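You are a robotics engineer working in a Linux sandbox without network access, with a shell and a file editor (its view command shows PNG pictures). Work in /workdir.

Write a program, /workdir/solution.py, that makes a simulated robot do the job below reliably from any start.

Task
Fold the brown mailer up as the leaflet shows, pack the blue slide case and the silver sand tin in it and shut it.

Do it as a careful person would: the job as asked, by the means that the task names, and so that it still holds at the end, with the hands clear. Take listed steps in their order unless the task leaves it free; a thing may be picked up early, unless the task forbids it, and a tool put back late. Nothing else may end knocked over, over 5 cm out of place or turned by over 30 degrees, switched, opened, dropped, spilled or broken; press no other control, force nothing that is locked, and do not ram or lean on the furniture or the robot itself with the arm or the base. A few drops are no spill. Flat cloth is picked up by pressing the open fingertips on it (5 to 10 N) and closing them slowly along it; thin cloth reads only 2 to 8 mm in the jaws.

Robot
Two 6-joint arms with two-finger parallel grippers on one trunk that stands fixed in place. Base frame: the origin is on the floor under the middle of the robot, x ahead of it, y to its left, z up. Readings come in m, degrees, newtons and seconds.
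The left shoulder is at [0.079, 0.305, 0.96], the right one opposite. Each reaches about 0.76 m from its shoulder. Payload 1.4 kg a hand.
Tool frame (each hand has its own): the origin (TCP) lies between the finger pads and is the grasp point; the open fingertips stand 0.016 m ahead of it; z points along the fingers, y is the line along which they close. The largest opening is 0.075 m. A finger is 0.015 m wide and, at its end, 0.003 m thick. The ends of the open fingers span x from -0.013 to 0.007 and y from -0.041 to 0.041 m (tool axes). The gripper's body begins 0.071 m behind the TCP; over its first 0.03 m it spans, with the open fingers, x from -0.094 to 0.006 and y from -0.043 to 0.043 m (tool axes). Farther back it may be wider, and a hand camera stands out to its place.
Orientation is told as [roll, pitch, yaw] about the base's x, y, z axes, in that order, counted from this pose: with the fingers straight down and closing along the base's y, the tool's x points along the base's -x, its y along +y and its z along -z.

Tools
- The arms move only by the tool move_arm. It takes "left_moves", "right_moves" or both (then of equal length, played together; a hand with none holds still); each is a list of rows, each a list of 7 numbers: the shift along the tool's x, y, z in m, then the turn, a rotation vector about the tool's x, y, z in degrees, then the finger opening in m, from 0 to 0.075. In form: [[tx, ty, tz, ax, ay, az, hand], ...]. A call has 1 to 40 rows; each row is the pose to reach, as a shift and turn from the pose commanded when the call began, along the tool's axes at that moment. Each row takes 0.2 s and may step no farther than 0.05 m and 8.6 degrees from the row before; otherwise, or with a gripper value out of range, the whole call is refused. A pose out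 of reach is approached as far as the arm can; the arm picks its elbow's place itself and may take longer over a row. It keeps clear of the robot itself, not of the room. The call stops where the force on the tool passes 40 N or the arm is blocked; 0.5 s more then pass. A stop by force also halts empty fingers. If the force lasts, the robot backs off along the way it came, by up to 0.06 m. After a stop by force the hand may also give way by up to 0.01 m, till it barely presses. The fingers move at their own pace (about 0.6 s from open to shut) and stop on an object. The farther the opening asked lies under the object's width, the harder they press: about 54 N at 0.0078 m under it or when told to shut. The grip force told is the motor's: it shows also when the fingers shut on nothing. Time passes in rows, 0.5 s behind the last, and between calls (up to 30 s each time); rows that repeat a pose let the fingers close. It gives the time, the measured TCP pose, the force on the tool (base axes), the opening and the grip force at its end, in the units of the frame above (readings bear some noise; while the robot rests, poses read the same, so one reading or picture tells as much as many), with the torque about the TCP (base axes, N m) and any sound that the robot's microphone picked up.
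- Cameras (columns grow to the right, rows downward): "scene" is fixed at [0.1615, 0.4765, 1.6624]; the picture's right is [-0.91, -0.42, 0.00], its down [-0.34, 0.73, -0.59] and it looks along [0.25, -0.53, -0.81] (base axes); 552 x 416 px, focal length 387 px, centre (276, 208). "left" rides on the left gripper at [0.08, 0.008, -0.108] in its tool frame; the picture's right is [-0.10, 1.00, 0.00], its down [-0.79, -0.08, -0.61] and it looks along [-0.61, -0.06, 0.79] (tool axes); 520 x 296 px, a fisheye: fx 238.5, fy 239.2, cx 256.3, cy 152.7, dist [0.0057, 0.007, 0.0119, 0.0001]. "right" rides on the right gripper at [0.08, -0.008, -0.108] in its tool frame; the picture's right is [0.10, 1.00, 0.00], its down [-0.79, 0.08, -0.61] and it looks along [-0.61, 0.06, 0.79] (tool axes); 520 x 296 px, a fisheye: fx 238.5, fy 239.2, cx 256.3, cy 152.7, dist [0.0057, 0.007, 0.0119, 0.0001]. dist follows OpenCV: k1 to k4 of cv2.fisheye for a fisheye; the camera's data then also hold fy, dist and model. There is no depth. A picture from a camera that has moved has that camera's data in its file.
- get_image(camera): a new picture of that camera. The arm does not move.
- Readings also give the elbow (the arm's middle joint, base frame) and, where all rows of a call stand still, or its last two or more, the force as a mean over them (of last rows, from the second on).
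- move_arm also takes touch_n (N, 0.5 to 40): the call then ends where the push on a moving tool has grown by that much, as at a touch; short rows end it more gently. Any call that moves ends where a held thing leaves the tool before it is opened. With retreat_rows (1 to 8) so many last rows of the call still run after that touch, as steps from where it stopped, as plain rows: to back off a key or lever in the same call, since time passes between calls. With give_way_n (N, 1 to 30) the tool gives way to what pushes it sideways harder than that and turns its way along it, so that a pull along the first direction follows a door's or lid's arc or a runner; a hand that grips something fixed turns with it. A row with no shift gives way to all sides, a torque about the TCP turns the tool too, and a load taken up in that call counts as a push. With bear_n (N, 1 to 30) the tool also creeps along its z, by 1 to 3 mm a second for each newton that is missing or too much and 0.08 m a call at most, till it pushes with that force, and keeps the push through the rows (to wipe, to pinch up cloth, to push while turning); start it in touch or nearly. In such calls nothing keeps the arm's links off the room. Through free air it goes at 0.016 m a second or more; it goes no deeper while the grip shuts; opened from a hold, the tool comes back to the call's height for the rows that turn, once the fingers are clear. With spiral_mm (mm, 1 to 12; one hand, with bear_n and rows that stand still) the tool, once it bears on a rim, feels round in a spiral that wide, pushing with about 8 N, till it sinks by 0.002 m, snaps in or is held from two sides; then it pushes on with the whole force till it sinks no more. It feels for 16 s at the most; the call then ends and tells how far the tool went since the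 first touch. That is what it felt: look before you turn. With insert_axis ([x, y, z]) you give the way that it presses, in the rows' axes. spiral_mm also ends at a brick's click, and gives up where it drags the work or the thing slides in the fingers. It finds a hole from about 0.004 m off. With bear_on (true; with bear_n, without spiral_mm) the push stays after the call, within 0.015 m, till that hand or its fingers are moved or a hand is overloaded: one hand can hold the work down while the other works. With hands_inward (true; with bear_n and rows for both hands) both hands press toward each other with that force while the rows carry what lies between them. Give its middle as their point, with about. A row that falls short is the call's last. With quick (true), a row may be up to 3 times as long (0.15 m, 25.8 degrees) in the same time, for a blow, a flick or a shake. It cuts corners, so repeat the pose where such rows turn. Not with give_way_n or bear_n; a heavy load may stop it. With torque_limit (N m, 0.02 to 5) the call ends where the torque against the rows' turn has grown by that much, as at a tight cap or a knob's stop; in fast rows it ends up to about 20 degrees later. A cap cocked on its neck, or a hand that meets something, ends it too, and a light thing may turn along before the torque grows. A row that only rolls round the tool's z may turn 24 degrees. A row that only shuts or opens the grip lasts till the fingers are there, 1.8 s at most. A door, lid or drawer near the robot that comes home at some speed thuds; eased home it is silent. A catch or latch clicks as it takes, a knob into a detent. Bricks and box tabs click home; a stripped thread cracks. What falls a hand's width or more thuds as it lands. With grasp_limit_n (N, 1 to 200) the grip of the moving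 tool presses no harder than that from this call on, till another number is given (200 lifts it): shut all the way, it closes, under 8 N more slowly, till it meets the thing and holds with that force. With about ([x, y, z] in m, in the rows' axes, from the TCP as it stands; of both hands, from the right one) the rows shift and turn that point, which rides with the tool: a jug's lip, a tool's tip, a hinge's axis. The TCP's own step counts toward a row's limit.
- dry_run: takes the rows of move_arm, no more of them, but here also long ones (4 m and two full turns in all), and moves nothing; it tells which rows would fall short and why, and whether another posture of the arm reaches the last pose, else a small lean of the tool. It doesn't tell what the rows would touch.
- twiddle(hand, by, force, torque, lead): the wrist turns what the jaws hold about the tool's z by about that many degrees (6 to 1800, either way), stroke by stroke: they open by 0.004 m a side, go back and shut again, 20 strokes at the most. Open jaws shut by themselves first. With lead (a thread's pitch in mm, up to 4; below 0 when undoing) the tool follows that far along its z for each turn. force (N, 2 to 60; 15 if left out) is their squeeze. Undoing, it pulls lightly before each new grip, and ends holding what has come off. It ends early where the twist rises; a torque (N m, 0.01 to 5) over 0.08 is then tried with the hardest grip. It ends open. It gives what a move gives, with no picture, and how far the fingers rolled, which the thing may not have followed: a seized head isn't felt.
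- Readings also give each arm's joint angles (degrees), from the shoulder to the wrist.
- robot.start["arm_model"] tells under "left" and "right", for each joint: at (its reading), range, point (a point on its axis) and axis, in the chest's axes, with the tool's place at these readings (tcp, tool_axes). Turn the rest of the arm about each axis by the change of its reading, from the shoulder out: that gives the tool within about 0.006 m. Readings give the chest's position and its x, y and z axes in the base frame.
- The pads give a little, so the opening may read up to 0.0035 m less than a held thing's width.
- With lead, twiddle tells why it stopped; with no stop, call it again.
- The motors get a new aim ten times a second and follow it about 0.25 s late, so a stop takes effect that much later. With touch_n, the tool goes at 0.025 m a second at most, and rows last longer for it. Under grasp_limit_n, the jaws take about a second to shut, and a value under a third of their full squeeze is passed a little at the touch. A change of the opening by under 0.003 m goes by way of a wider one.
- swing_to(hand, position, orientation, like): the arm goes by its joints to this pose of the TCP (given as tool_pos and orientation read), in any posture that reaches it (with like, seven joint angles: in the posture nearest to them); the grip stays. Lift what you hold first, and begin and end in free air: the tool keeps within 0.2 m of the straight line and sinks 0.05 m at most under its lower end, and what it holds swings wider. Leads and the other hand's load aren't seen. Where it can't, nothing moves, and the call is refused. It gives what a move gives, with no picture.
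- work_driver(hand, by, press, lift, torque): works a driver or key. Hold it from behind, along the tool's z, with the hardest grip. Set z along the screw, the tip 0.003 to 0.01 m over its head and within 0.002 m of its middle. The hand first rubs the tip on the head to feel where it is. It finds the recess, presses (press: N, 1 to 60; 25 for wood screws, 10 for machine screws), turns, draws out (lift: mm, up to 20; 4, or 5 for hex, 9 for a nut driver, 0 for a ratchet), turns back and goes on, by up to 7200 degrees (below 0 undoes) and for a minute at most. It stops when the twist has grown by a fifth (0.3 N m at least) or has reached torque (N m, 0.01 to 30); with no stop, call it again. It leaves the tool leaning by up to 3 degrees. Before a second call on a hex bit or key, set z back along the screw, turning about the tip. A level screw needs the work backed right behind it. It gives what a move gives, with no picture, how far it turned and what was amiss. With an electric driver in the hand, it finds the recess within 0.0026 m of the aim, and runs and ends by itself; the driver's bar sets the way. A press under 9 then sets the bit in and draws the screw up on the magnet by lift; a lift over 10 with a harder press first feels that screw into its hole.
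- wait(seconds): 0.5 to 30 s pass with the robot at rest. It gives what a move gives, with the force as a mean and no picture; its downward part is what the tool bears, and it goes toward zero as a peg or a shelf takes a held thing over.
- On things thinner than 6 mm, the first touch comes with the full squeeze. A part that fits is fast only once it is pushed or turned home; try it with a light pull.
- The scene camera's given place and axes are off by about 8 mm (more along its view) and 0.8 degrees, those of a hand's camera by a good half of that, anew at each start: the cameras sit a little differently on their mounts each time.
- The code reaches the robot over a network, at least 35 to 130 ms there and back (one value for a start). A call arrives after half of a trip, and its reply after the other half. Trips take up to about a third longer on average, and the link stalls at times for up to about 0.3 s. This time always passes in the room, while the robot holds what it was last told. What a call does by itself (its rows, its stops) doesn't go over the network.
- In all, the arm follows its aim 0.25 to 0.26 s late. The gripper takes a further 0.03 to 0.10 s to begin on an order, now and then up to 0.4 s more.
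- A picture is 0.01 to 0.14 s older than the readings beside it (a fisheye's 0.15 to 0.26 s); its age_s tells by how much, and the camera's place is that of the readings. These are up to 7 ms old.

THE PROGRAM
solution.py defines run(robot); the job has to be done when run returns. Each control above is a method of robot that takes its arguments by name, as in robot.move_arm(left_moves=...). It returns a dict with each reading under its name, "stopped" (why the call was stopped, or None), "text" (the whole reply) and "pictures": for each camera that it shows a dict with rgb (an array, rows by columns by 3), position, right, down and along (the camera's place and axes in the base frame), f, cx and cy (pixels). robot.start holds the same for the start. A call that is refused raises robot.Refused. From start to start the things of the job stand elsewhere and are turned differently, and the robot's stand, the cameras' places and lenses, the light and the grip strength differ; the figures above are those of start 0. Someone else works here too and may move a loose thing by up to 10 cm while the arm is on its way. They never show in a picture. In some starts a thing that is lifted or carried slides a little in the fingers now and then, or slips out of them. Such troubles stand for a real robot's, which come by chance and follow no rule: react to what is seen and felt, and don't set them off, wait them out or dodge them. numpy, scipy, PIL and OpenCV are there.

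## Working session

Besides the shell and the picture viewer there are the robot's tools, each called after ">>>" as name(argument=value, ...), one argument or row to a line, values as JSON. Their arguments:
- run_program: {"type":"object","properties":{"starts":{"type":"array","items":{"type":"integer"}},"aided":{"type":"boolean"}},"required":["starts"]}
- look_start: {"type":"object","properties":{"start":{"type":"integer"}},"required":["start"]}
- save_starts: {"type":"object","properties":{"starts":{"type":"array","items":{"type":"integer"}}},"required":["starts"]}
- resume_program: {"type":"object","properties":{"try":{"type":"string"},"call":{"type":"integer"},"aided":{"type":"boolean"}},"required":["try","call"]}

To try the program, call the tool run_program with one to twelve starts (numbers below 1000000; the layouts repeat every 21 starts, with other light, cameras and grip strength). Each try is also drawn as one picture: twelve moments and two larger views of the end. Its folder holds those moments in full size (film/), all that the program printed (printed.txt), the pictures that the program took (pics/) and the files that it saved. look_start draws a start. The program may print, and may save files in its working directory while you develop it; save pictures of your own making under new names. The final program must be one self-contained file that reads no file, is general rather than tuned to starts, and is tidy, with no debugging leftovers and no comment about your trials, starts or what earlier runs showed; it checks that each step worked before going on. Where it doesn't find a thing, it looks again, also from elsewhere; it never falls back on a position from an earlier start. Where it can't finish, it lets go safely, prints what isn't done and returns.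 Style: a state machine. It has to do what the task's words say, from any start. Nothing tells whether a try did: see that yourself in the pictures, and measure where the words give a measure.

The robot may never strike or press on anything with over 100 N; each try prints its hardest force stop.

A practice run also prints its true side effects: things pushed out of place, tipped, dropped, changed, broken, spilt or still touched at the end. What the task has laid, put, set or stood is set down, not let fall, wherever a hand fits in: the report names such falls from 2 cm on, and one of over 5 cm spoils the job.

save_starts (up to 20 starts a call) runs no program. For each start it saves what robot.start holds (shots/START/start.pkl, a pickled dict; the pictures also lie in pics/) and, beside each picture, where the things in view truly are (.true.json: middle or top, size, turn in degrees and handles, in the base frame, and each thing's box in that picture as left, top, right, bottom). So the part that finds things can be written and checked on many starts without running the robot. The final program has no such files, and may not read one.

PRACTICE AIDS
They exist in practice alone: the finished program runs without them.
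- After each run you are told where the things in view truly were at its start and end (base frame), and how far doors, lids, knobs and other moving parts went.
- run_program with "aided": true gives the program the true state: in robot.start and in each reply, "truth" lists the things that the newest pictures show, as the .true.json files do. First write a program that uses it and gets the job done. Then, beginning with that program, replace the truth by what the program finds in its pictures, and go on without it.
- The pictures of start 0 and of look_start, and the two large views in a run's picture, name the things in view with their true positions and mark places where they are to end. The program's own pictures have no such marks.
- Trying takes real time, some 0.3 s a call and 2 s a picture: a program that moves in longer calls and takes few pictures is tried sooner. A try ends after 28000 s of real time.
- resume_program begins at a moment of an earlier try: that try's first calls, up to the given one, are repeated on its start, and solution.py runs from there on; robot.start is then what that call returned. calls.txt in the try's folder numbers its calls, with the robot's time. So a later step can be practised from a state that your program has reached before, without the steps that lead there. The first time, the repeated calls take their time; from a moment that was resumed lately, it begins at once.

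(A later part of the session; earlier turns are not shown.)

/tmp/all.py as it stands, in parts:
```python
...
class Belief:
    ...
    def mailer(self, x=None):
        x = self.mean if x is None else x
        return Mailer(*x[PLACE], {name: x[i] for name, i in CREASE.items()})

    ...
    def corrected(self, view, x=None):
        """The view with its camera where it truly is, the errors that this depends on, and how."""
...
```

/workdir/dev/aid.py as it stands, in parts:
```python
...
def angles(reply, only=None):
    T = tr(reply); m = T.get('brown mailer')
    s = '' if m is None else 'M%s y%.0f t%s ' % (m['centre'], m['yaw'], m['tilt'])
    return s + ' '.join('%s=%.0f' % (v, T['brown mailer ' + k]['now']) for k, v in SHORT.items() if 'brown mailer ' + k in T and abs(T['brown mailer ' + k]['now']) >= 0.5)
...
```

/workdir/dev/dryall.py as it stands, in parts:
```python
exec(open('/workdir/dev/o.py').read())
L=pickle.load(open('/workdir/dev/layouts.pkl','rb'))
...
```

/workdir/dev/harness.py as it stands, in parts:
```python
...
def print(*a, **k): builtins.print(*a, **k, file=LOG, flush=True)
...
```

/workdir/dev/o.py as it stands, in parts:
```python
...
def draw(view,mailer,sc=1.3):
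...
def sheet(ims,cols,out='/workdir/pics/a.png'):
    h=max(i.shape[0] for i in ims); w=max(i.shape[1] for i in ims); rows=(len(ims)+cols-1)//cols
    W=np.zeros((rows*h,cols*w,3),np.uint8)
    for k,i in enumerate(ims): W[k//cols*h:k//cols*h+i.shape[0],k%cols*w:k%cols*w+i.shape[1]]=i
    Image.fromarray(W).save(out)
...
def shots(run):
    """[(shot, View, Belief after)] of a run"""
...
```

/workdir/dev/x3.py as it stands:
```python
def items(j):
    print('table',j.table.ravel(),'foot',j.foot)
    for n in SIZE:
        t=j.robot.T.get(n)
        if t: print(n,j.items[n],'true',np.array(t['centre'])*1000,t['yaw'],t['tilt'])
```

```bash
cd /workdir; cp -r src dev/src_061; for s in 2 3 4 5 6 8 10 11 13 14 15 17; do echo == $s; grep -E "TROUBLE|SOUND.*reach" runs/061_start$s/log.txt | cut -c1-170 | awk '{k=$0; sub(/^ *(SOUND )?[0-9]+/,"",k); k=substr(k,1,60); if (c[k]++<2) print}' | head -8; done
```

```text
== 2
374 TROUBLE the right arm does not reach [-40.  98. 213.] | box err 6 9 -0.7 
391 TROUBLE the right arm does not reach [-40.  99. 212.] | box err 6 10 -0.8 
== 3
== 4
171 TROUBLE a side wall is not between the fingers | box err -12 13 7.3 
185 TROUBLE the mailer is not in sight | box err 4 70 1.3 TILT 71 z53 front=75 be-=1 w+=-0 fe+=86 o+=-5
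195 TROUBLE the mailer is not in sight | box err -91 88 43.3 TILT 70 z52 front=81 back=70 fe-=-19
205 TROUBLE the mailer is not in sight | box err 91 -185 48.3 TILT 70 z52 front=84
214 TROUBLE the mailer is not in sight | box err 39 104 4.3 TILT 70 z52 
224 TROUBLE the mailer is not in sight | box err 130 -47 28.3 TILT 70 z52 
233 TROUBLE the mailer is not in sight | box err 1 105 4.3 TILT 70 z52 
243 TROUBLE the mailer is not in sight | box err 126 -46 28.3 TILT 70 z52 
== 5
49 TROUBLE the mailer is not where it was | box err 8 -0 0.3 
61 TROUBLE the mailer is not where it was | box err 8 0 0.4 
73 TROUBLE the mailer is not where it was | box err 8 0 0.4 
85 TROUBLE the mailer is not where it was | box err 8 1 0.4 
97 TROUBLE the mailer is not where it was | box err 8 1 0.4 
109 TROUBLE the mailer is not where it was | box err 9 0 0.4 
133 TROUBLE the mailer is not where it was | box err 9 0 0.4 
145 TROUBLE the mailer is not where it was | box err 9 0 0.3 
== 6
== 8
65 TROUBLE the right arm does not reach [167. 269.  12.] | box err -2 4 -0.1 
80 TROUBLE the right arm does not reach [167. 265.  12.] | box err -1 4 -0.2 
95 TROUBLE the right arm does not reach [167. 267.  12.] | box err -1 4 -0.2 
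110 TROUBLE the right arm does not reach [168. 267.  12.] | box err -2 4 -0.2 
125 TROUBLE the right arm does not reach [168. 267.  12.] | box err -1 4 -0.2 
170 TROUBLE the right arm does not reach [169. 267.  12.] | box err -2 4 -0.1 
185 TROUBLE the right arm does not reach [167. 266.  12.] | box err -1 5 -0.2 
== 10
== 11
201 TROUBLE the robot stopped: stopped in row 20 (left hand): the force on the tool passed its limit at 40 N (the readings are from after the stop); the commanded pose is
216 TROUBLE the mailer is not in sight | box err 55 5 1.6 o-=46 top-=1 i-=8
241 TROUBLE a side wall is not between the fingers | box err -10 -6 0.4 TILT 2 z3 
267 TROUBLE a side wall is not between the fingers | box err -9 -13 1.4 TILT 1 z2 
292 TROUBLE the mailer is not in sight | box err 9 -13 1.0 TILT 2 z4 
317 TROUBLE the mailer is not in sight | box err 28 -13 2.0 TILT 2 z4 
== 13
== 14
56 TROUBLE the mailer is not where it was | box err 6 -10 1.9 
205 TROUBLE the tabs of a side wall do not click into their slots | box err -4 -3 0.4 lid=-2
== 15
47 TROUBLE the mailer is not where it was | box err 1 8 -1.1 
61 TROUBLE the mailer is not where it was | box err 0 8 -1.0 
347 TROUBLE the right arm does not reach [-40.  95. 213.] | box err 5 7 -1.0 
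364 TROUBLE the right arm does not reach [-40.  97. 213.] | box err 4 9 -0.5 
381 TROUBLE the right arm does not reach [-40.  96. 213.] | box err 5 9 -0.7 
== 17
36 TROUBLE there is no free place for the blue slide case | box err 3 11 0.4 
55 TROUBLE there is no free place for the blue slide case | box err 2 11 0.4 
```

```bash
cd /workdir; echo == 2; awk '/CHECKPOINT [0-9]+bend_tuck/{c++} c>=1' runs/061_start2/log.txt | cut -c1-190 | head -40; echo == 15;  awk '/CHECKPOINT [0-9]+bend_tuck/{c++} c>=1' runs/061_start15/log.txt | cut -c1-190 | head -18; for s in 3 6 10 13 14; do echo == $s; awk '/CHECKPOINT [0-9]+close/{c++} c>=1' runs/061_start$s/log.txt | grep -E "close \[(46|54|68)|pressed|end lean" | sed 's/ F\[[^]]*\]//g; s/box err//' | cut -c1-170; done
```

```text
== 2
CHECKPOINT 298bend_tuck call 298 t=600 cpu=19 wall=1112
300 look left 0.79 box err 0 7 0.3 
302 holding L[-90.2 -22.9  60.8] F[ -0.1  -0.  -11.6] w0.0 | box err 0 7 0.3 
304 look right 0.78 box err 0 7 0.2 
306 pinched R[ 42.5  73.2 191. ] F[ 0.4 -0.4  0.3] w2.2 | box err -1 7 0.2 
307 bent R[ 43.3  68.8 170.9] F[-0.8  2.2  0.1] w2.2 | box err -1 6 -0.8 lid=-9 tuck=87
311 look right 0.79 box err 1 6 -1.2 lid=-1(+0~1) tuck=44(-0~1)
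CHECKPOINT 314close call 314 t=640 cpu=20 wall=1172
316 look left 0.83 box err 1 6 -1.1 
319 holding L[-89.2 -23.5  61.4] F[ -1.4  -0.4 -15.3] w0.0 | box err 1 6 -1.1 
321 look right 0.84 box err 1 6 -1.0 
323 close [20.  52.1] miss [-2.1  2.1  3.1] shift [ 0.  -1.4 -2.1] R[-42.1  12.3 173.7] F[-0.4 -0.5 -1.9] w29.9 | box err 1 6 -1.0 back=87 lid=16 tuck=66
324 close [32. 64.] miss [-1.4 -2.4  1.2] shift [ 0.   0.2 -3. ] R[-41.4  -4.  140.5] F[-0.  -0.1 -2.7] w55.3 | box err 1 6 -1.0 back=84 lid=40 tuck=58
325 close [40. 84.] miss [ 0.3 -1.3 -0.9] shift [-0.   1.2 -2.4] R[-39.7 -10.2 123. ] F[-0.8  1.9 -3.1] w49.6 | box err 1 5 -1.0 lid=52 tuck=71
326 close [ 46. 102.] miss [ 0.5 -7.4 -4. ] shift [-0.   6.3  0.4] R[-39.5 -18.5 108.8] F[-0.1  3.6 -2. ] w43.5 | box err 1 5 -1.0 lid=65
327 close [ 49. 112.] miss [ 0.4 12.7  2.6] shift [-0.  -2.5 -1.4] R[-39.6   1.7 110.2] F[ 0.3  0.3 -0.9] w38.6 | box err 1 5 -1.0 lid=71 tuck=44
328 close [ 54. 114.] miss [-0.4  5.9  2.7] shift [ 0.  -6.7 -3.3] R[-40.4  -8.1 103.7] F[ 0.5 -0.6 -0.3] w38.6 | box err 1 5 -1.0 back=86 lid=75
329 close [ 61. 114.] miss [-0.2  0.8  2. ] shift [ 0.  -7.3 -4.7] R[-40.2 -17.1  93.6] F[-0.3  0.3 -1.6] w38.6 | box err 1 5 -1.0 lid=84
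330 close [ 68. 112.] miss [-2.2  1.3  4.1] shift [ 0.  -8.2 -7.6] R[-42.2 -19.9  85.8] F[-1.   1.1 -2.5] w38.6 | box err 1 5 -1.0 lid=89 tuck=41
331 pressed R[-41.2 -45.3  70.2] F[-3.  -0.2 -8.9] w55.5 L[-80.5 -22.5  69. ] F[ -1.3  -0.3 -15. ] w0.0 | box err 1 5 -1.0 lid=94 tuck=-0
341 end lean 78 {'back': 83, 'lid': 85, 'tuck': 80} | box err 9 9 -1.1 lid=54 tuck=24
CHECKPOINT 341press_lid call 341 t=709 cpu=30 wall=1282
352 end lean 49 {'back': 84, 'lid': 56, 'tuck': 43} | box err 6 9 -0.5 lid=58 tuck=16
CHECKPOINT 352reopen call 352 t=759 cpu=42 wall=1348
354 look left 0.61 box err 7 8 -0.6 tuck=16(+28~6)
356 holding L[-86.8 -22.4  65.2] F[ -1.   -0.1 -12.4] w0.0 | box err 7 8 -0.6 
358 look right 0.64 box err 7 9 -0.7 tuck=16(+26~3)
360 reopened R[ 21.5 107.9 181.6] F[-0.4  1.4 -2.3] w0.0 | box err 6 9 -0.7 lid=-23 tuck=13
CHECKPOINT 369close call 369 t=826 cpu=48 wall=1446
371 look left 0.77 box err 6 9 -0.7 lid=-6(+3~1) tuck=15(+33~8)
374 holding L[-88.3 -22.4  62.2] F[ -1.5  -0.1 -15.6] w0.1 | box err 6 9 -0.7 
374 TROUBLE the right arm does not reach [-40.  98. 213.] | box err 6 9 -0.7 
close: the right arm does not reach [-40.  98. 213.]
CHECKPOINT 386close call 386 t=875 cpu=54 wall=1503
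388 look left 0.75 box err 6 10 -0.8 tuck=15(+33~8)
391 holding L[-88.2 -22.7  62. ] F[ -1.6   0.2 -15.5] w0.0 | box err 6 10 -0.8 
391 TROUBLE the right arm does not reach [-40.  99. 212.] | box err 6 10 -0.8 
close: the right arm does not reach [-40.  99. 212.]
CHECKPOINT 403close call 403 t=922 cpu=60 wall=1559
Not done: the lid is not shut.
== 15
CHECKPOINT 325bend_tuck call 325 t=689 cpu=23 wall=1222
327 look left 0.85 box err 5 8 -0.2 
330 holding L[-88.9 -23.4  62.8] F[ -0.6  -0.5 -12.1] w0.0 | box err 5 8 -0.2 
332 look right 0.71 box err 5 8 -0.2 
334 pinched R[ 40.3  71.8 192. ] F[ 0.6 -0.2  0.5] w2.0 | box err 5 8 -0.2 
335 bent R[ 41.3  68.6 171. ] F[ 3.4 -3.5  2.1] w2.0 | box err 5 7 -1.2 lid=-9 tuck=87
339 look right 0.86 box err 4 8 -1.1 lid=-1(+0~1) tuck=45(-2~1)
CHECKPOINT 342close call 342 t=730 cpu=23 wall=1281
344 look left 0.84 box err 5 7 -1.0 
347 holding L[-89.9 -25.4  61. ] F[ -0.3  -0.1 -15.8] w0.2 | box err 5 7 -1.0 
347 TROUBLE the right arm does not reach [-40.  95. 213.] | box err 5 7 -1.0 
close: the right arm does not reach [-40.  95. 213.]
CHECKPOINT 359close call 359 t=773 cpu=29 wall=1330
361 look left 0.83 box err 4 9 -0.5 
364 holding L[-88.3 -26.1  61.9] F[ -1.9  -0.2 -15.2] w0.2 | box err 4 9 -0.5 
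364 TROUBLE the right arm does not reach [-40.  97. 213.] | box err 4 9 -0.5 
close: the right arm does not reach [-40.  97. 213.]
CHECKPOINT 376close call 376 t=821 cpu=34 wall=1386
== 3
325 pressed R[-41.6 -42.5  67.5] w55.8 L[-80.4 -25.8  69.4] w0.0 |  3 2 -1.8 lid=91 tuck=88
335 end lean 80 {'back': 89, 'lid': 81, 'tuck': 90} |  3 1 -0.9 
346 end lean 80 {'back': 89, 'lid': 81, 'tuck': 90} |  3 1 -0.9 
357 end lean 92 {'back': 89, 'lid': 93, 'tuck': 83} |  3 1 -0.9 
== 6
293 pressed R[-41.6 -35.   68.8] w55.8 L[-80.8 -25.2  69.2] w0.0 |  1 -10 -1.4 lid=94 tuck=86
303 end lean 83 {'back': 83, 'lid': 90, 'tuck': 82} |  2 -9 -0.8 
314 end lean 84 {'back': 83, 'lid': 91, 'tuck': 82} |  2 -8 -0.7 
== 10
331 pressed R[-42.5 -35.2  67.4] w56.4 L[-81.5 -26.5  68.2] w0.0 |  -5 -1 0.4 lid=92 tuck=88
341 end lean 85 {'back': 84, 'lid': 91, 'tuck': 82} |  -5 -1 0.3 
== 13
317 pressed R[-40.7 -35.6  67.6] w56.3 L[-81.7 -24.6  68.7] w0.0 |  -1 -3 0.1 lid=93 tuck=86
327 end lean 85 {'back': 83, 'lid': 92, 'tuck': 81} |  -1 -2 0.5 
== 14
372 pressed R[-40.9 -35.1  67.6] w56.4 L[-81.7 -26.8  67.2] w0.0 |  -2 -4 -0.4 back=90 lid=93 tuck=87
382 end lean 86 {'back': 83, 'lid': 93, 'tuck': 81} |  -3 -3 0.3 
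```

```bash
cd /workdir; for s in 3 6 10 13 14; do echo == $s; awk '/CHECKPOINT [0-9]+close/{c++} c>=1' runs/061_start$s/log.txt | grep -E "^[0-9]+ (close|look right)" | head -9 | sed 's/shift \[[^]]*\]//; s/R\[[^]]*\]//; s/box err [^ ]* [^ ]* [^ ]*//' | cut -c1-170; done; cat src/d_belief.py
```

```text
== 3
315 look right 0.81  back=84(+5~0) lid=-1(-6~1)
317 close [20.  55.1] miss [-1.9  3.4  3. ]   F[-0.5 -0.5 -1.7] w31.7 |  back=89 lid=13 tuck=68
318 close [32. 64.] miss [-1.8 -2.1 -0. ]   F[ 0.3  0.1 -1.6] w54.7 |  back=91 lid=29 tuck=71
319 close [40. 84.] miss [ 0.2 -5.7 -2. ]   F[ 0.1  2.1 -1.4] w50.0 |  lid=41 tuck=83
320 close [ 46. 102.] miss [ 0.4 -4.3 -2.2]   F[-0.2  3.1 -1.9] w43.4 |  lid=47 tuck=102
321 close [ 49. 112.] miss [-0.1  0.2 -0.7]   F[-0.4  3.  -1.9] w38.2 |  tuck=119
322 close [ 54. 114.] miss [-0.7  5.1  0.9]   F[ 0.8  1.5 -0.4] w38.2 |  tuck=126
323 close [ 61. 114.] miss [-1.3  6.   3.9]   F[ 0.4  1.4 -0.8] w38.2 |  lid=51
324 close [ 68. 112.] miss [-2.   4.6  6.3]   F[-2.5  3.7 -4.8] w38.1 |  lid=58
== 6
283 look right 0.73  
285 close [20.  51.9] miss [-2.8  2.4  3.3]   F[-0.2 -0.2 -1.5] w30.9 |  back=88 lid=14 tuck=67
286 close [32. 64.] miss [-3.1 -1.9  0.8]   F[ 0.4 -0.1 -2.1] w55.0 |  lid=33
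287 close [40. 84.] miss [ 0.8 -5.1 -0.6]   F[-1.2  2.2 -3.5] w51.1 |  lid=46 tuck=77
288 close [ 46. 102.] miss [ 0.3 -3.  -3.1]   F[-0.4  3.3 -2.2] w42.8 |  lid=53 tuck=102
289 close [ 49. 112.] miss [ 0.6 -3.  -1.9]   F[-1.3  4.1 -3.6] w38.7 |  lid=56 tuck=110
290 close [ 54. 114.] miss [ 0.4 -1.5 -2.3]   F[-0.8  4.3 -2.7] w38.7 |  lid=61 tuck=114
291 close [ 61. 114.] miss [-0.2  7.6  2.1]   F[ 0.4  1.8 -0.6] w37.6 |  lid=58 tuck=128
292 close [ 68. 112.] miss [-1.   9.5  7.2]   F[-0.4  1.2 -1.7] w36.7 |  tuck=130
== 10
321 look right 0.69  
323 close [20. 51.] miss [-1.7  2.   3. ]   F[-0.3 -0.5 -2. ] w29.8 |  back=88 lid=12 tuck=68
324 close [32. 64.] miss [-1.9 -3.1  1.9]   F[ 0.  -0.3 -2.9] w55.4 |  back=90 lid=30 tuck=65
325 close [40. 84.] miss [-0.9 -2.7 -1.1]   F[-0.2  2.  -2.9] w50.2 |  lid=40 tuck=85
326 close [ 46. 102.] miss [-0.8 -2.6 -2.2]   F[-0.3  2.8 -2.8] w43.2 |  lid=48 tuck=104 top+=91
327 close [ 49. 112.] miss [-1.1 -3.  -1.7]   F[-0.4  3.7 -3.4] w38.7 |  lid=51 tuck=113
328 close [ 54. 114.] miss [-1.4 -0.  -1.2]   F[-0.3  3.7 -2.7] w38.7 |  lid=55 tuck=120
329 close [ 61. 114.] miss [-1.4  5.7  3.2]   F[-1.6  4.1 -4.3] w40.9 |  lid=53 tuck=124
330 close [ 68. 112.] miss [-1.8  6.9  6.1]   F[-3.   5.3 -6.5] w38.2 |  lid=58 tuck=128
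== 13
307 look right 0.84  w-=94(-4~1)
309 close [20.  53.3] miss [-1.6  3.2  2.5]   F[-0.3 -0.7 -1.7] w30.4 |  back=88 lid=13 tuck=69
310 close [32. 64.] miss [-1.3 -3.8  1.8]   F[-0.   0.1 -2.7] w54.3 |  back=89 lid=31 tuck=63
311 close [40. 84.] miss [ 0.2 -4.2 -1.7]   F[-0.4  1.9 -2.6] w50.7 |  lid=42 tuck=82
312 close [ 46. 102.] miss [ 0.3 -4.6 -2.6]   F[-0.4  3.5 -2.7] w43.2 |  lid=50 tuck=100
313 close [ 49. 112.] miss [ 0.3  0.4 -1.1]   F[-0.8  3.6 -2.8] w38.9 |  tuck=116
314 close [ 54. 114.] miss [-0.2  4.   0.9]   F[-1.   3.  -2.6] w37.6 |  tuck=124
315 close [ 61. 114.] miss [-0.4  4.2  1.9]   F[-1.   3.1 -2.5] w37.6 |  lid=56
316 close [ 68. 112.] miss [-0.6  4.3  3.9]   F[-2.1  4.2 -4.2] w37.6 |  lid=62
== 14
362 look right 0.73  
364 close [20.  52.5] miss [-1.5  2.1  2.1]   F[-0.1 -0.5 -1.5] w30.6 |  back=88 lid=13 tuck=68
365 close [32. 64.] miss [-1.9 -2.9  1.9]   F[-0.1  0.6 -2. ] w54.6 |  lid=31 tuck=65
366 close [40. 84.] miss [-0.6 -0.1 -2.2]   F[ 0.3  1.3 -1.7] w53.0 |  lid=40 tuck=90
367 close [ 46. 102.] miss [-0.6 -3.3 -1.9]   F[ 0.5  2.5 -1.3] w43.1 |  lid=49 tuck=102
368 close [ 49. 112.] miss [-0.4  1.4  0.3]   F[-0.2  2.4 -2.1] w36.7 |  tuck=120
369 close [ 54. 114.] miss [-0.7  3.5  0.8]   F[ 0.3  1.7 -0.8] w37.8 |  tuck=124
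370 close [ 61. 114.] miss [-1.   2.9  1.4]   F[1.  0.7 0.2] w37.8 |  lid=57
371 close [ 68. 112.] miss [-1.   2.9  3. ]   F[ 0.2  1.  -0.8] w37.8 |  lid=63
# ---------------------------------------------------------------- what is known
PLACE = np.arange(3)
CREASE = {name: 3 + i for i, name in enumerate(CREASES)}
# An arm's error: joint offsets, shift and turn of its base, of its tool, and a rest that holds near one posture only.
ARM_SD = np.array([2.0] * 6 + [12.0] * 3 + [0.7] * 3 + [1.5] * 3 + [0.5] * 3 + [1.0] * 3 + [0.25] * 3)
ARM = {hand: 3 + len(CREASES) + len(ARM_SD) * i + np.arange(len(ARM_SD)) for i, hand in enumerate(HANDS)}
SCENE = ARM['right'][-1] + 1 + np.arange(6)
REACHES = (20, 14, 10, 7, 5, 4, 3, 3)


def cross_matrix(v):
    return np.cross(np.eye(3), v)


class Belief:
    """A Kalman filter over the mailer's place and creases and the errors of both arms and of the scene camera."""

    def __init__(self):
        sd = np.r_[[100.0, 100.0, 60.0], [0.3] * len(CREASES), ARM_SD, ARM_SD, [8.0] * 3, [0.8] * 3]
        self.mean, self.cov = np.zeros(len(sd)), np.diag(sd ** 2)
        self.posture, self.score = {hand: np.zeros(6) for hand in HANDS}, 0.0

    def mailer(self, x=None):
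        x = self.mean if x is None else x
        return Mailer(*x[PLACE], {name: x[i] for name, i in CREASE.items()})

    def assume(self, index, value, sd):
        self.mean[index] = value
        self.cov[index, :] = self.cov[:, index] = 0
        self.cov[index, index] = np.square(sd)

    def loosen(self, index, sd):
        self.cov[index, index] += np.square(sd)

    def nearness(self, hand, q):
        return np.exp(-0.5 * np.sum(((q - self.posture[hand]) / 45) ** 2))

    def true_pose(self, hand, q, x=None):
        """Where the TCP truly is at these joint readings, and how that changes with the arm's errors."""
        e = (self.mean if x is None else x)[ARM[hand]]
        near, shoulder = self.nearness(hand, q), MIRROR[hand] @ SHOULDER
        p, R, J = forward(hand, q + e[:6])
        one, nil = np.eye(3), np.zeros((3, 3))
        change = np.block([[np.radians(J[:3]), one, np.radians(cross_matrix(shoulder - p)), R, nil, near * one, nil],
                           [J[3:], nil, one, nil, R, nil, near * one]])
        p, R = shoulder + turn_by(e[9:12]) @ (p - shoulder) + e[6:9], turn_by(e[9:12]) @ R
        return p + R @ e[12:15] + near * e[18:21], turn_by(near * e[21:24]) @ R @ turn_by(e[15:18]), change

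    def joints_for(self, hand, p, R):
        """The joint readings at which the TCP truly has this pose, and their margin."""
        offsets = self.mean[ARM[hand]][:6]
        goal_p, goal_R = p, R
        for _ in range(3):
            q, margin = inverse(hand, goal_p, goal_R)
            q = q - offsets
            got_p, got_R, _ = self.true_pose(hand, q)
            goal_p, goal_R = goal_p + p - got_p, R @ got_R.T @ goal_R
        return q, min(margin + 3, (q - RANGES[:, 0]).min(), (RANGES[:, 1] - q).min(), q[2] - ELBOW_KINK - 8)

    def corrected(self, view, x=None):
        """The view with its camera where it truly is, the errors that this depends on, and how."""
        x = self.mean if x is None else x
        if view.hand is None:
            return view.moved(x[SCENE]), SCENE, np.eye(6)
        read_p, read_R, _ = forward(view.hand, view.joints)
        p, R, change = self.true_pose(view.hand, view.joints, x)
        return view.moved(np.r_[p - read_p, turn_of(R @ read_R.T)]), ARM[view.hand], change

    def arrive(self, view):
        """Let the posture-bound part of an arm's error fade as far as the arm has moved since its last picture."""
        if view.hand is not None:
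            near, local = self.nearness(view.hand, view.joints), ARM[view.hand][18:]
            self.mean[local] *= near
            self.cov[local, :] *= near
            self.cov[:, local] *= near
            self.loosen(local, ARM_SD[18:] * np.sqrt(1.1 - near ** 2))
            self.posture[view.hand] = view.joints

    def slopes(self, view, x, P, panel, normal):
        """How far the pictures of points on panels move along the given normals for each unit of the state."""
        view, errors, change = self.corrected(view, x)
        mailer, uv = self.mailer(x), view.project(P)
        Rs, ts = mailer.panels()
        pull = np.stack([((view.project(P + 0.1 * e) - uv) * normal).sum(1) * 10 for e in np.eye(3)], 1)
        J = np.zeros((len(P), len(x)))
        J[:, PLACE] = np.c_[pull[:, :2], np.radians(np.cross(P - mailer.origin, pull)[:, 2])]
        for carried, (name, i) in zip(CARRIES, CREASE.items()):
            (_, at, out, _), n = PANELS[name], NAMES.index(name)
            J[:, i] = np.radians(np.cross(P - (Rs[n] @ at + ts[n]), pull) @ (Rs[n] @ np.cross(out, UP))) * carried[panel]
        J[:, errors] = -np.c_[pull, np.radians(np.cross(P - view.pivot, pull))] @ change
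        return J

    def fit(self, view, x, reaches=REACHES):
        """From state x on, fit the mailer's edges to the picture: (score, share of the edges found, state, information)."""
        prior = np.linalg.inv(self.cov)
        for reach in reaches:
            seen = self.corrected(view, x)[0]
            index, P, uv, normal, outline = visible_edges(seen, self.mailer(x))
            if len(index) < 8:
                return -np.inf, 0.0, x, prior
            offset, plain, hidden = find_edges(seen, uv, normal, outline, reach)
            J = self.slopes(view, x, P, EDGE_PANEL[index], normal)
            worth = np.where(outline, 1.0, 0.1 if reach > 10 else 0.4)
            move = np.zeros(len(x))
            for spread in np.geomspace(reach, max(1.0, reach / 5), 5):
                w = plain * worth / (1 + ((offset - J @ move) / spread) ** 2) ** 2 / (4 * spread ** 2)
                information = (J.T * w) @ J + prior
                move = np.linalg.solve(information, J.T @ (w * offset) - prior @ (x - self.mean))
            x = x + move
        found, expected = (plain * worth * (np.abs(offset - J @ move) < 1.5)).sum(), (worth * ~hidden).sum()
        surprise = (x - self.mean) @ prior @ (x - self.mean)
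        return found - 0.4 * (expected - found) - 0.5 * surprise, found / max(expected, 20), x, information

    def drawn_to(self, view, mailer):
        """The likeliest state in which the view shows the mailer at the given place."""
        corners = np.array(flip([(80, 50), (80, -50)]) + flip([(80, 50), (80, -50)], -1)) @ np.eye(2, 3)
        x, prior = self.mean.copy(), np.linalg.inv(self.cov)
        wanted = self.corrected(view)[0].project(corners @ mailer.axes.T + mailer.origin)
        normals = np.tile(np.eye(2), (4, 1))
        for _ in range(4):
            P = corners @ self.mailer(x).axes.T + self.mailer(x).origin
            miss = (wanted - self.corrected(view, x)[0].project(P)).ravel()
            J = self.slopes(view, x, np.repeat(P, 2, 0), np.zeros(8, int), normals)
            x += np.linalg.solve(J.T @ J / 4 + prior, J.T @ miss / 4 - prior @ (x - self.mean))
        return x

    def observe(self, view, start=None):
        """Learn from a picture, trying other angles for the creases that are little known. Returns the share of edges found."""
        self.arrive(view)
        best = self.fit(view, self.mean if start is None else start)
        for i in CREASE.values():
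            sd = np.sqrt(self.cov[i, i])
            if sd > 4:
                for step in (-2, -1, 1, 2):
                    x = best[2].copy()
                    x[i] = self.mean[i] + step * sd
                    best = max(best, self.fit(view, x, REACHES[2:]), key=lambda fit: fit[0])
        score, share, x, information = best
        self.score += max(score, 0)
        if share > 0.45:
            self.mean, self.cov = x, np.linalg.inv(information)
        return share
```

```bash
cd /workdir; f() { sed -n "$2" runs/061_start$1/log.txt | cut -c1-200; }; echo == 4; grep -n "" runs/061_start4/log.txt | awk -F: '/CHECKPOINT [0-9]+turn_box/{c=1} c' | head -34 | cut -c1-200; echo == 11; grep -n "" runs/061_start11/log.txt | awk '/CHECKPOINT [0-9]+build_side_-1/{c=1} c' | head -24 | cut -c1-200
```

```text
== 4
76:CHECKPOINT 129turn_box call 129 t=268 cpu=29 wall=451
77:132 look right 0.80 box err 4 3 -0.1 fe-=-24(+5~5)
78:134 pinched R[-29.7 -55.   39.6] F[-0.3 -0.1 -0.9] w2.4 | box err 4 3 -0.1 
79:135 turned R[-29.6 -53.9  40. ] F[ 0.2 -0.2  0.6] w2.5 | box err -1 3 -0.3 front=90 back=77
80:138 look right 0.88 box err -1 4 0.1 
81:CHECKPOINT 139build_side_1 call 139 t=295 cpu=30 wall=488
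82:141 look left 0.77 box err -1 4 0.1 
83:143 pinched L[-37.8 -54.2  39.2] F[ 0.3 -0.1 -0.3] w2.5 | box err -1 4 0.1 
84:145 hold L[-40.  -54.2  38. ] F[ 0.2 -0.1 -5.4] w2.5 | box err -0 3 0.0 
85:147 look right 0.76 box err 0 3 0.1 
86:148 swept R[51.6 41.6 25.1] F[-1.7  1.  -1.3] w0.0 | box err -1 4 0.1 back=69 be+=155
87:150 look right 0.87 box err -1 4 -0.0 be+=84(-1~1)
88:152 look right 0.88 box err -1 4 -0.0 
89:153 swept R[ 52.6 -34.7  18.6] F[-0.8 -0.4 -0.3] w0.0 | box err -1 3 -0.0 fe+=158
90:155 look right 0.86 box err -0 3 0.1 fe+=86(-2~2)
91:159 look left 0.63 box err -1 3 0.8 
92:161 pinched L[-71.6  54.8  42.9] F[-0.3 -0.5 -0.7] w2.5 | box err -20 1 0.8 back=90 be-=1
93:162 hold L[-72.1  52.9  40.6] F[-1.3 -0.5 -5.5] w2.5 | box err -21 2 -0.2 
94:164 look right 0.82 box err -1 2 0.3 lid=1(-1~1)
95:165 tipped L[-79.   55.1  53.2] F[ 5.7  1.6 -4.2] w2.5 | box err -17 1 0.3 TILT 7 z25 back=88 o-=-5 top-=5 i-=7 o+=-12 top+=-5 i+=-4
96:167 under R[203.1  -4.2  13.2] F[-1.2  0.4 -1.5] w0.0 L[-72.9  52.5  40.2] F[-0.5 -0.  -6.8] w2.5 | box err -20 3 0.3 o-=0 top-=-0 i-=-0 o+=-0 top+=1 i+=1
97:168 up R[113.8  -6.1  86.3] F[-0.8  0.5 -0.5] w70.2 L[-72.9  52.5  40.2] F[-0.6 -0.3 -6.8] w2.5 | box err -20 3 0.3 
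98:170 over R[76.9 -4.1 14.7] F[-0.3  0.3 -2.2] w28.9 | box err -20 4 0.3 front=88 fe+=119
99:171 pinch R[86.8 -7.3 11.9] F[-0.3 -0.   0.9] w1.0 L[-74.   53.3  40.1] F[ 0.5 -0.3 -7.1] w2.5 | box err -12 13 7.3 front=92 be-=8 w+=-3 fe+=100
100:171 TROUBLE a side wall is not between the fingers | box err -12 13 7.3 
101:build_side: a side wall is not between the fingers
102:185 TROUBLE the mailer is not in sight | box err 4 70 1.3 TILT 71 z53 front=75 be-=1 w+=-0 fe+=86 o+=-5
103:recover: the mailer is not in sight
104:195 TROUBLE the mailer is not in sight | box err -91 88 43.3 TILT 70 z52 front=81 back=70 fe-=-19
105:recover: the mailer is not in sight
106:205 TROUBLE the mailer is not in sight | box err 91 -185 48.3 TILT 70 z52 front=84
107:recover: the mailer is not in sight
108:214 TROUBLE the mailer is not in sight | box err 39 104 4.3 TILT 70 z52 
109:recover: the mailer is not in sight
== 11
102:CHECKPOINT 177build_side_-1 call 177 t=392 cpu=14 wall=654
103:179 look right 0.70 box err 8 -1 -0.3 tuck=14(+0~1)
104:181 pinched R[ 37.9 -54.8  39.7] F[-0.9  0.  -1.4] w2.6 | box err 8 -3 0.7 front=90
105:183 hold R[ 40.4 -55.6  38.1] F[-0.1  0.  -5.4] w2.6 | box err 7 -2 0.0 
106:185 look left 0.83 box err 8 -3 -0.2 
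107:186 swept L[-52.8  34.   19.7] F[ 1.8  0.9 -1.2] w0.0 | box err 6 -5 1.8 back=84 w-=-8 be-=144
108:188 look left 0.86 box err 6 -2 0.2 w-=-1(+1~0) be-=79(+1~1)
109:190 look left 0.89 box err 6 -2 0.4 
110:191 swept L[-52.7 -35.8  18.4] F[ 0.9 -0.3 -0.4] w0.0 | box err 6 -2 -0.6 fe-=157
111:193 look left 0.92 box err 6 -3 -0.5 fe-=86(-3~2)
112:195 look left 0.87 box err 6 -3 -0.4 
113:196 tipped R[ 44.4 -54.2  44.1] F[ 0.3 -0.1 -0.3] w2.6 | box err 6 -3 0.6 TILT 6 z10 
114:198 under L[-203.9   -5.6   10.6] F[ 0.5  0.1 -0.2] w0.0 R[ 41.3 -56.4  37.3] F[ 0.   0.  -5.8] w2.6 | box err 4 -2 0.6 o-=7 top-=5 i-=5
115:199 up L[-114.5   -6.    88. ] F[ 3.1  0.8 -1.9] w70.0 R[ 41.2 -56.4  37.3] F[ 0.1  0.  -5.7] w2.6 | box err 4 -2 0.6 be-=82 o-=53 top-=0 i-=1
116:   SOUND 201 ['stopped in row 20 (left hand): the force on the tool passed its limit at 40 N (the readings are from after the stop); the commande']
117:201 TROUBLE the robot stopped: stopped in row 20 (left hand): the force on the tool passed its limit at 40 N (the readings are from after the stop); the commanded pose is now the measured one | bo
118:build_side: the robot stopped: stopped in row 20 (left hand): the force on the tool passed its limit at 40 N (the readings are from after the stop); the commanded pose is now the measured one
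119:216 TROUBLE the mailer is not in sight | box err 55 5 1.6 o-=46 top-=1 i-=8
120:recover: the mailer is not in sight
121:CHECKPOINT 226build_side_-1 call 226 t=548 cpu=40 wall=964
122:228 look right 0.82 box err 1 -3 -0.3 fe-=87(-3~1) be-=80(-1~1)
123:230 pinched R[ 25.6 -44.   47.2] F[ 2.6 -0.5 -1.9] w2.5 | box err 0 -15 0.7 TILT 2 z2 
124:232 hold R[ 34.4 -52.3  50.7] F[-0.5  0.3 -9.1] w2.5 | box err -10 -6 1.0 TILT 2 z4 
125:234 look left 0.72 box err -4 -7 0.4 TILT 2 z4 
```

```bash
cd /workdir; echo == 5; sed -n '/^4[0-9] /,/^6[2-9] /p' runs/061_start5/log.txt | head -12 | cut -c1-160; echo == 14;  grep -B4 -A3 "^56 TROUBLE" runs/061_start14/log.txt | cut -c1-160; echo == 15;  grep -B3 -A1 "^47 TROUBLE" runs/061_start15/log.txt | cut -c1-160; grep -E "spots|dragged|CHECKP.*(lay|scoop)" runs/061_start15/log.txt | cut -c1-160; echo == 8; grep -v look runs/061_start8/log.txt | head -16 | cut -c1-160; for s in 2 3 4 6 10 11 13 14; do grep -E "dragged" runs/061_start$s/log.txt | sed 's/.*|//' | tr '\n' ';'; echo; done
```

```text
== 5
40 took L[ 24.7 425.7   3.9] F[ 0.4  0.2 -0.8] w36.3 | box err 8 -0 0.3 
41 carried L[-235.3  532.7   19.1] F[ 0.4  0.2 -0.8] w36.3 | box err 8 -0 0.3 
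44 down L[-233.5  534.4    3.3] F[ 0.7  0.4 -1.8] w36.3 | box err 8 -0 0.3 
49 look left 0.14 box err 8 -0 0.3 
49 TROUBLE the mailer is not where it was | box err 8 -0 0.3 
lay_out: the mailer is not where it was
CHECKPOINT 59lay_out call 59 t=132 cpu=11 wall=170
61 look left 0.34 box err 8 0 0.4 
61 TROUBLE the mailer is not where it was | box err 8 0 0.4 
lay_out: the mailer is not where it was
CHECKPOINT 71lay_out call 71 t=166 cpu=12 wall=209
73 look left 0.17 box err 8 0 0.4 
== 14
48 took R[236.7 183.8   4.4] F[-0.   0.2 -0. ] w52.8 | box err 6 -10 1.9 
49 carried R[383.4 -61.9  19.8] F[ 0.2  0.4 -0.9] w52.7 | box err 6 -10 1.9 
51 down R[383.6 -61.9   2.6] F[ 0.2  0.6 -1.8] w52.7 | box err 6 -10 1.9 
56 look left 0.38 box err 6 -10 1.9 
56 TROUBLE the mailer is not where it was | box err 6 -10 1.9 
lay_out: the mailer is not where it was
CHECKPOINT 66lay_out call 66 t=142 cpu=10 wall=188
68 look left 0.85 box err -3 -3 0.4 
== 15
40 down L[-400.8 -199.3    3.4] F[-1.7  3.1 -7.8] w36.3 | box err 1 8 -1.0 
45 look left 0.92 box err 1 8 -1.1 
47 look right 0.21 box err 1 8 -1.1 
47 TROUBLE the mailer is not where it was | box err 1 8 -1.1 
lay_out: the mailer is not where it was
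CHECKPOINT 29lay_out call 29 t=66 cpu=7 wall=84
CHECKPOINT 57lay_out call 57 t=134 cpu=10 wall=169
CHECKPOINT 71lay_out call 71 t=173 cpu=11 wall=213
75 spots {'left': (-190, 0), 'right': (106, 174)} | box err 1 8 -1.0 
81 dragged L[-187.5    3.     1. ] F[-1.4  3.2 -9. ] w0.2 R[106.7 170.5  -2.5] F[ 5.3 -4.4 -6.6] w0.1 | box err -4 0 -5.3 
CHECKPOINT 85lay_out call 85 t=194 cpu=12 wall=256
89 spots {'left': (-35, -88), 'right': (35, 250)} | box err -3 8 -0.5 
95 dragged L[-26.3 -90.7   0.9] F[ 0.4 -1.7 -8.5] w0.2 R[ 38.9 252.4  -0.9] F[ 6.7 -2.2 -7.6] w0.1 | box err -14 -5 -7.0 
CHECKPOINT 99lay_out call 99 t=214 cpu=12 wall=306
103 spots {'left': (-35, -88), 'right': (35, 250)} | box err -7 4 -1.2 
106 dragged L[-26.8 -91.1   0.2] F[ 2.2 -1.4 -8.6] w0.2 R[ 38.6 251.6   1.1] F[ 4.2 -2.1 -8.3] w0.1 | box err -13 1 -3.0 
CHECKPOINT 112scoop_tuck call 112 t=234 cpu=13 wall=338
== 8
CHECKPOINT 29lay_out call 29 t=66 cpu=7 wall=84
34 nipped L[-200.1  254.    21.5] F[ 0.   0.2 -5.7] w0.1 | box err -2 4 -0.2 
35 drawn L[-217.7  137.3   20.1] F[-0.7 -5.7 -2. ] w0.1 | box err -2 4 -0.2 
46 took L[-216.   143.7    3.5] F[ 0.3 -0.2 -1.1] w36.5 | box err -2 3 -0.1 
47 carried L[-341.5   19.1   19.8] F[ 0.  -0.1 -0.3] w36.5 | box err -2 3 -0.1 
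49 down L[-341.8   19.2    2.8] F[ 0.1 -0.  -0.8] w36.5 | box err -2 3 -0.1 
57 nipped R[171.7 249.2  11.2] F[-0.1  0.5 -0.7] w0.0 | box err -2 3 -0.1 
58 drawn R[225.2 139.2   6.9] F[ 0.5 -2.2  2.4] w0.0 | box err -2 3 -0.1 
65 TROUBLE the right arm does not reach [167. 269.  12.] | box err -2 4 -0.1 
lay_out: the right arm does not reach [167. 269.  12.]
CHECKPOINT 77lay_out call 77 t=173 cpu=11 wall=218
80 TROUBLE the right arm does not reach [167. 265.  12.] | box err -1 4 -0.2 
lay_out: the right arm does not reach [167. 265.  12.]
CHECKPOINT 92lay_out call 92 t=212 cpu=12 wall=269
95 TROUBLE the right arm does not reach [167. 267.  12.] | box err -1 4 -0.2 
lay_out: the right arm does not reach [167. 267.  12.]
 box err -9 -3 -5.1 ; box err -12 -8 -6.0 ; box err -9 -4 0.0 ;
 box err -6 -9 -3.0 ;
 box err 1 -4 5.2 ; box err 3 0 4.0 ;
 box err 14 3 2.0 ;
 box err -10 10 4.0 ; box err -1 12 4.0 ;
 box err 16 -14 -20.0 ; box err -0 -5 -2.0 ;
 box err -7 8 5.1 ; box err 2 8 4.0 ;
 box err -4 -1 4.2 ; box err -5 2 3.0 ;
```

```bash
cd /workdir; for s in 2 3 6 10 11 13 14 15; do echo == $s; grep -E "^[0-9]+ (tipped|under|up|over|pinch) " runs/061_start$s/log.txt | grep -v -E "under.*(back|lid|tuck)=.*XX" | awk '/tipped/{c=1} c' | grep -E " (up|under) " | sed -E 's/(w[0-9.]+) [LR]\[.*\|/\1 |/; s/box err//' | cut -c1-140; done; ls runs/061_start11/film | head -20; ls runs/061_start11/pics | tail -42 | head -20
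```

```text
== 2
174 under R[202.2  -7.1   9.9] F[ 1.8 -0.7  1.4] w0.0 |  -2 3 -1.4 back=89 o-=0 top-=-0 i-=0 o+=10 top+=6 i+=5
175 up R[114.4  -6.4  84.8] F[-0.3 -0.1 -0.6] w69.9 |  -2 4 -1.4 fe+=89 be+=89 o+=83
210 under L[-204.1   -5.4    9.5] F[0.1 0.5 0.3] w0.1 |  -6 6 0.3 o-=7 top-=4 i-=4
211 up L[-113.6   -6.8   85.6] F[-0.1 -0.1 -0.2] w70.0 |  -6 6 0.3 fe-=89 be-=87 o-=79 top-=7 i-=6
== 3
166 under R[204.3  -5.9   8.2] F[ 1.1 -0.3  1.6] w0.0 |  3 -1 -1.3 o-=0 top-=-0 i-=0 o+=8 top+=5 i+=5
167 up R[113.1  -5.3  85.7] F[ 2.2 -1.   0.2] w69.8 |  3 -1 -1.3 fe+=89 be+=89 o+=83
203 under L[-202.7   -6.2   10.5] F[-1.  -0.2  0.8] w0.0 |  -2 -2 -0.7 o-=7 top-=4 i-=4
204 up L[-113.8   -5.4   87.7] F[ 1.7  0.9 -1. ] w70.1 |  -2 -2 -0.7 fe-=89 be-=88 o-=79 top-=7 i-=6
== 6
134 under R[202.7  -6.2  10.8] F[ 0.5 -0.2  0.5] w0.1 |  0 -9 -0.5 o-=0 top-=-0 i-=0 o+=9 top+=5 i+=5
135 up R[113.3  -5.3  86.5] F[ 0.7 -0.3 -0.3] w70.0 |  1 -8 -0.5 fe+=89 be+=89 o+=83
170 under L[-203.5   -6.8   12.3] F[ 2.7  1.2 -2. ] w0.0 |  -2 -8 -0.4 o-=8 top-=5 i-=4
171 up L[-115.    -7.    88.5] F[ 4.9  1.6 -2.9] w70.0 |  -2 -9 -0.4 fe-=89 be-=88 o-=80 top-=7 i-=6
== 10
177 under R[202.2  -7.   12.5] F[-1.2  0.7 -1.1] w0.2 |  -7 -3 -0.2 back=90 o-=0 top-=-0 i-=-0 o+=10 top+=6 i+=5
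178 up R[114.2  -6.4  87. ] F[-2.3  0.9 -1.3] w70.4 |  -7 -2 0.8 TILT 1 z2 fe+=89 be+=89 o+=82
213 under L[-202.    -6.9    9.3] F[-2.9 -1.3  2.4] w0.0 |  -10 -1 0.9 o-=8 top-=5 i-=4
214 up L[-114.3   -6.2   87. ] F[ 2.4  0.9 -1.3] w70.2 |  -10 -1 0.9 fe-=89 be-=88 o-=80 top-=7 i-=6
== 11
162 under R[202.2  -8.3  10.8] F[ 0.7 -0.7 -0. ] w0.2 |  7 -3 -0.7 o-=1 top-=0 i-=-0 o+=10 top+=6 i+=5
163 up R[113.1  -5.5  86.9] F[ 0.9 -0.5 -0.4] w69.9 |  7 -3 -0.7 fe+=89 be+=89 o+=83
198 under L[-203.9   -5.6   10.6] F[ 0.5  0.1 -0.2] w0.0 |  4 -2 0.6 o-=7 top-=5 i-=5
199 up L[-114.5   -6.    88. ] F[ 3.1  0.8 -1.9] w70.0 |  4 -2 0.6 be-=82 o-=53 top-=0 i-=1
237 under L[-203.7   -6.    11.1] F[ 1.5  1.1 -1. ] w0.1 |  -8 -6 0.4 TILT 2 z4 
238 up L[-114.6   -6.2   85.5] F[ 1.9  0.8 -0.6] w69.8 |  -8 -6 0.4 TILT 2 z4 o-=50
== 13
164 under R[203.1  -6.2  10.7] F[-0.   0.2  0.1] w0.0 |  -1 -4 -0.6 back=89 o-=0 top-=-0 i-=0 o+=9 top+=5 i+=5
165 up R[114.4  -6.6  87.1] F[-2.6  0.8 -1.9] w69.9 |  -1 -4 -0.6 fe+=89 be+=89 o+=82
200 under L[-202.9   -6.4   10.2] F[-1.2 -1.1  0.7] w0.0 |  -6 -1 0.6 o-=8 top-=5 i-=4
201 up L[-113.4   -5.    86.8] F[-0.2  0.  -0.2] w70.1 |  -6 -1 0.6 fe-=89 be-=88 o-=80 top-=7 i-=6
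== 14
188 under R[202.5  -5.7  10.8] F[ 1.5 -0.9  0.7] w0.0 |  -3 -4 -0.2 back=91 top-=-0 i-=0 o+=9 top+=6 i+=5
189 up R[113.8  -5.1  87.9] F[-1.5  0.2 -1.2] w69.6 |  -3 -3 -0.2 TILT 1 z1 fe+=89 be+=89 o+=82
254 under L[-204.1   -6.     9.4] F[ 0.1 -0.   0.4] w0.0 |  -6 -3 0.9 front=90 o-=8 top-=5 i-=4
255 up L[-114.1   -5.7   86.6] F[ 1.   0.1 -1.2] w70.1 |  -6 -3 0.9 fe-=89 be-=88 o-=81
== 15
203 under R[203.1  -5.9  10.3] F[ 0.9 -0.4  0.5] w0.2 |  4 8 -1.2 o-=1 top-=-0 i-=0 o+=9 top+=5 i+=5
204 up R[113.8  -6.5  87.6] F[-1.5  0.3 -1.1] w70.1 |  4 9 -1.2 fe+=89 be+=89 o+=82
239 under L[-203.7   -5.7   10.9] F[ 1.   0.5 -0.4] w0.1 |  0 6 -0.2 o-=7 top-=5 i-=4
240 up L[-114.8   -5.7   87.9] F[ 3.8  1.6 -1.7] w70.2 |  0 6 -0.2 fe-=89 be-=88 o-=80 top-=7 i-=6
00_0s.png
01_40s.png
02_75s.png
03_114s.png
04_163s.png
05_207s.png
06_297s.png
07_377s.png
08_527s.png
09_737s.png
10_790s.png
11_872s.png
270_right.json
270_right.png
276_left.json
276_left.png
294_left.json
294_left.png
298_right.json
298_right.png
301_right.json
301_right.png
308_left.json
308_left.png
324_left.json
324_left.png
327_right.json
327_right.png
330_right.json
330_right.png
337_left.json
337_left.png
```

```bash
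cd /workdir; grep -n "" runs/061_start11/log.txt | sed -n '121,175p' | grep -v -E "^[0-9]+:(build_side|recover):" | cut -d: -f2- | cut -c1-170; cat > /tmp/t.py <<'EOF'
exec(open('/workdir/dev/o.py').read())
S=shots('061_start11'); ims=[]
for s,v,b in S:
    if s['n'] in (195,) or 205<s['n']<236:
        im=draw(b.corrected(v)[0],b.mailer(),1.0); cv2.putText(im,'%d %s'%(s['n'],s['cam']),(5,20),0,0.6,(255,255,0),2); ims.append(im); print(s['n'],{k:round(x) for k,x in b.mailer().angles.items() if k in('front','back','lid','outer-','top-','inner-','outer+')})
sheet(ims,3)
EOF
python3 /tmp/t.py
```

```text
CHECKPOINT 226build_side_-1 call 226 t=548 cpu=40 wall=964
228 look right 0.82 box err 1 -3 -0.3 fe-=87(-3~1) be-=80(-1~1)
230 pinched R[ 25.6 -44.   47.2] F[ 2.6 -0.5 -1.9] w2.5 | box err 0 -15 0.7 TILT 2 z2 
232 hold R[ 34.4 -52.3  50.7] F[-0.5  0.3 -9.1] w2.5 | box err -10 -6 1.0 TILT 2 z4 
234 look left 0.72 box err -4 -7 0.4 TILT 2 z4 
235 tipped R[ 31.5 -50.6  51.9] F[ 0.4  0.3 -4. ] w2.5 | box err -5 -6 0.4 TILT 2 z5 
237 under L[-203.7   -6.    11.1] F[ 1.5  1.1 -1. ] w0.1 R[ 34.  -52.1  50.1] F[ 0.3  0.2 -8.6] w2.5 | box err -8 -6 0.4 TILT 2 z4 
238 up L[-114.6   -6.2   85.5] F[ 1.9  0.8 -0.6] w69.8 R[ 34.2 -52.1  50. ] F[ 0.4  0.2 -8.6] w2.5 | box err -8 -6 0.4 TILT 2 z4 o-=50
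240 over L[-94.1   0.3  17.5] F[ 3.9  0.3 -5.7] w46.4 | box err -10 -6 0.4 TILT 2 z3 be-=82 o-=52 top-=39 i-=57
241 pinch L[-95.9   0.5  17. ] F[ 2.7  0.  -4.3] w46.3 R[ 35.4 -52.4  49.5] F[-0.1  0.2 -8.8] w2.5 | box err -10 -6 0.4 TILT 2 z3 o-=49
241 TROUBLE a side wall is not between the fingers | box err -10 -6 0.4 TILT 2 z3 
CHECKPOINT 255build_side_-1 call 255 t=641 cpu=46 wall=1128
257 look right 0.86 box err 1 -3 -0.1 
259 pinched R[ 25.8 -45.2  48.8] F[ 0.3  0.2 -4.9] w2.5 | box err 0 -13 -0.1 TILT 1 z1 o-=47
261 hold R[ 33.6 -50.9  52. ] F[ 0.3  0.1 -7.2] w2.5 | box err -9 -7 1.0 TILT 2 z4 
263 look left 0.73 box err -2 -4 0.4 TILT 2 z4 top-=20(+20~4) i-=30(-19~4)
   SOUND 265 ['stopped in row 18 (left hand): the held thing left the tool; the commanded pose is now the measured one']
266 over L[-58.6   3.7  31. ] F[ -0.2   7.4 -19.7] w55.7 | box err -9 -12 1.4 TILT 1 z2 back=91 fe-=89 be-=127 o-=87 top-=-10 i-=124
267 pinch L[-60.4   5.4  30.9] F[ -1.4   6.2 -17. ] w55.3 R[ 32.1 -46.9  50.6] F[-1.  -1.1 -7.5] w2.5 | box err -9 -13 1.4 TILT 1 z2 be-=121 i-=126
267 TROUBLE a side wall is not between the fingers | box err -9 -13 1.4 TILT 1 z2 
CHECKPOINT 282build_side_-1 call 282 t=720 cpu=53 wall=1251
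284 look right 0.53 box err 26 -2 -2.5 back=91(-8~0) lid=1(-1~1) fe-=86(-2~1)
286 pinched R[ 24.1 -41.8  52.6] F[-1.9  0.1 -8.8] w2.4 | box err 21 -19 1.5 front=88 be-=87
288 hold R[ 33.9 -47.3  57.7] F[ -1.3  -0.2 -10.2] w2.4 | box err 9 -13 1.0 TILT 2 z4 
290 look left 0.45 box err 9 -13 1.0 TILT 2 z4 be-=87(-8~1) o-=47(+3~6) top-=2(+43~8) i-=71(-60~8)
291 look right 0.32 box err 9 -13 1.0 TILT 2 z4 be-=87(-8~1)
292 look scene 0.27 box err 9 -13 1.0 TILT 2 z4 back=91(-8~0) be-=87(-8~1)
292 TROUBLE the mailer is not in sight | box err 9 -13 1.0 TILT 2 z4 
CHECKPOINT 306build_side_-1 call 306 t=790 cpu=63 wall=1348
308 look right 0.34 box err 45 5 0.4 back=91(-8~0) tuck=16(-1~1) be-=87(-8~1)
309 look left 0.51 box err 45 5 0.4 back=91(-8~0) be-=87(-8~1)
311 pinched R[ 24.4 -40.1  53.7] F[-2.6  0.2 -9.6] w2.4 | box err 39 -20 1.4 TILT 1 z2 
313 hold R[ 33.4 -47.5  59.1] F[ -1.2  -0.2 -10.3] w2.4 | box err 28 -13 2.0 TILT 2 z4 
315 look left 0.36 box err 28 -13 2.0 TILT 2 z4 back=91(-8~0) be-=87(-8~1)
316 look right 0.26 box err 28 -13 2.0 TILT 2 z4 back=91(-8~0) be-=87(-8~1)
317 look scene 0.29 box err 28 -13 2.0 TILT 2 z4 back=91(-8~0) be-=87(-8~1)
317 TROUBLE the mailer is not in sight | box err 28 -13 2.0 TILT 2 z4 
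CHECKPOINT 331build_side_-1 call 331 t=860 cpu=77 wall=1458
Not done: the mailer is not folded up, the blue slide case is not packed, the silver sand tin is not packed, the lid is not shut.
CHECKPOINT work call 333 t=872 cpu=77 wall=1468
195 {'front': 91, 'back': 83, 'lid': 0, 'outer+': 90, 'outer-': 0, 'top-': 0, 'inner-': 0}
212 {'front': 91, 'back': 83, 'lid': 0, 'outer+': 90, 'outer-': 0, 'top-': 0, 'inner-': 0}
215 {'front': 91, 'back': 83, 'lid': 0, 'outer+': 90, 'outer-': 0, 'top-': 0, 'inner-': 0}
222 {'front': 91, 'back': 83, 'lid': 0, 'outer+': 90, 'outer-': 0, 'top-': 0, 'inner-': 0}
225 {'front': 91, 'back': 83, 'lid': 0, 'outer+': 90, 'outer-': 0, 'top-': 0, 'inner-': 0}
228 {'front': 91, 'back': 83, 'lid': 0, 'outer+': 90, 'outer-': 44, 'top-': 6, 'inner-': 7}
234 {'front': 90, 'back': 83, 'lid': 0, 'outer+': 90, 'outer-': 44, 'top-': 6, 'inner-': 7}
```

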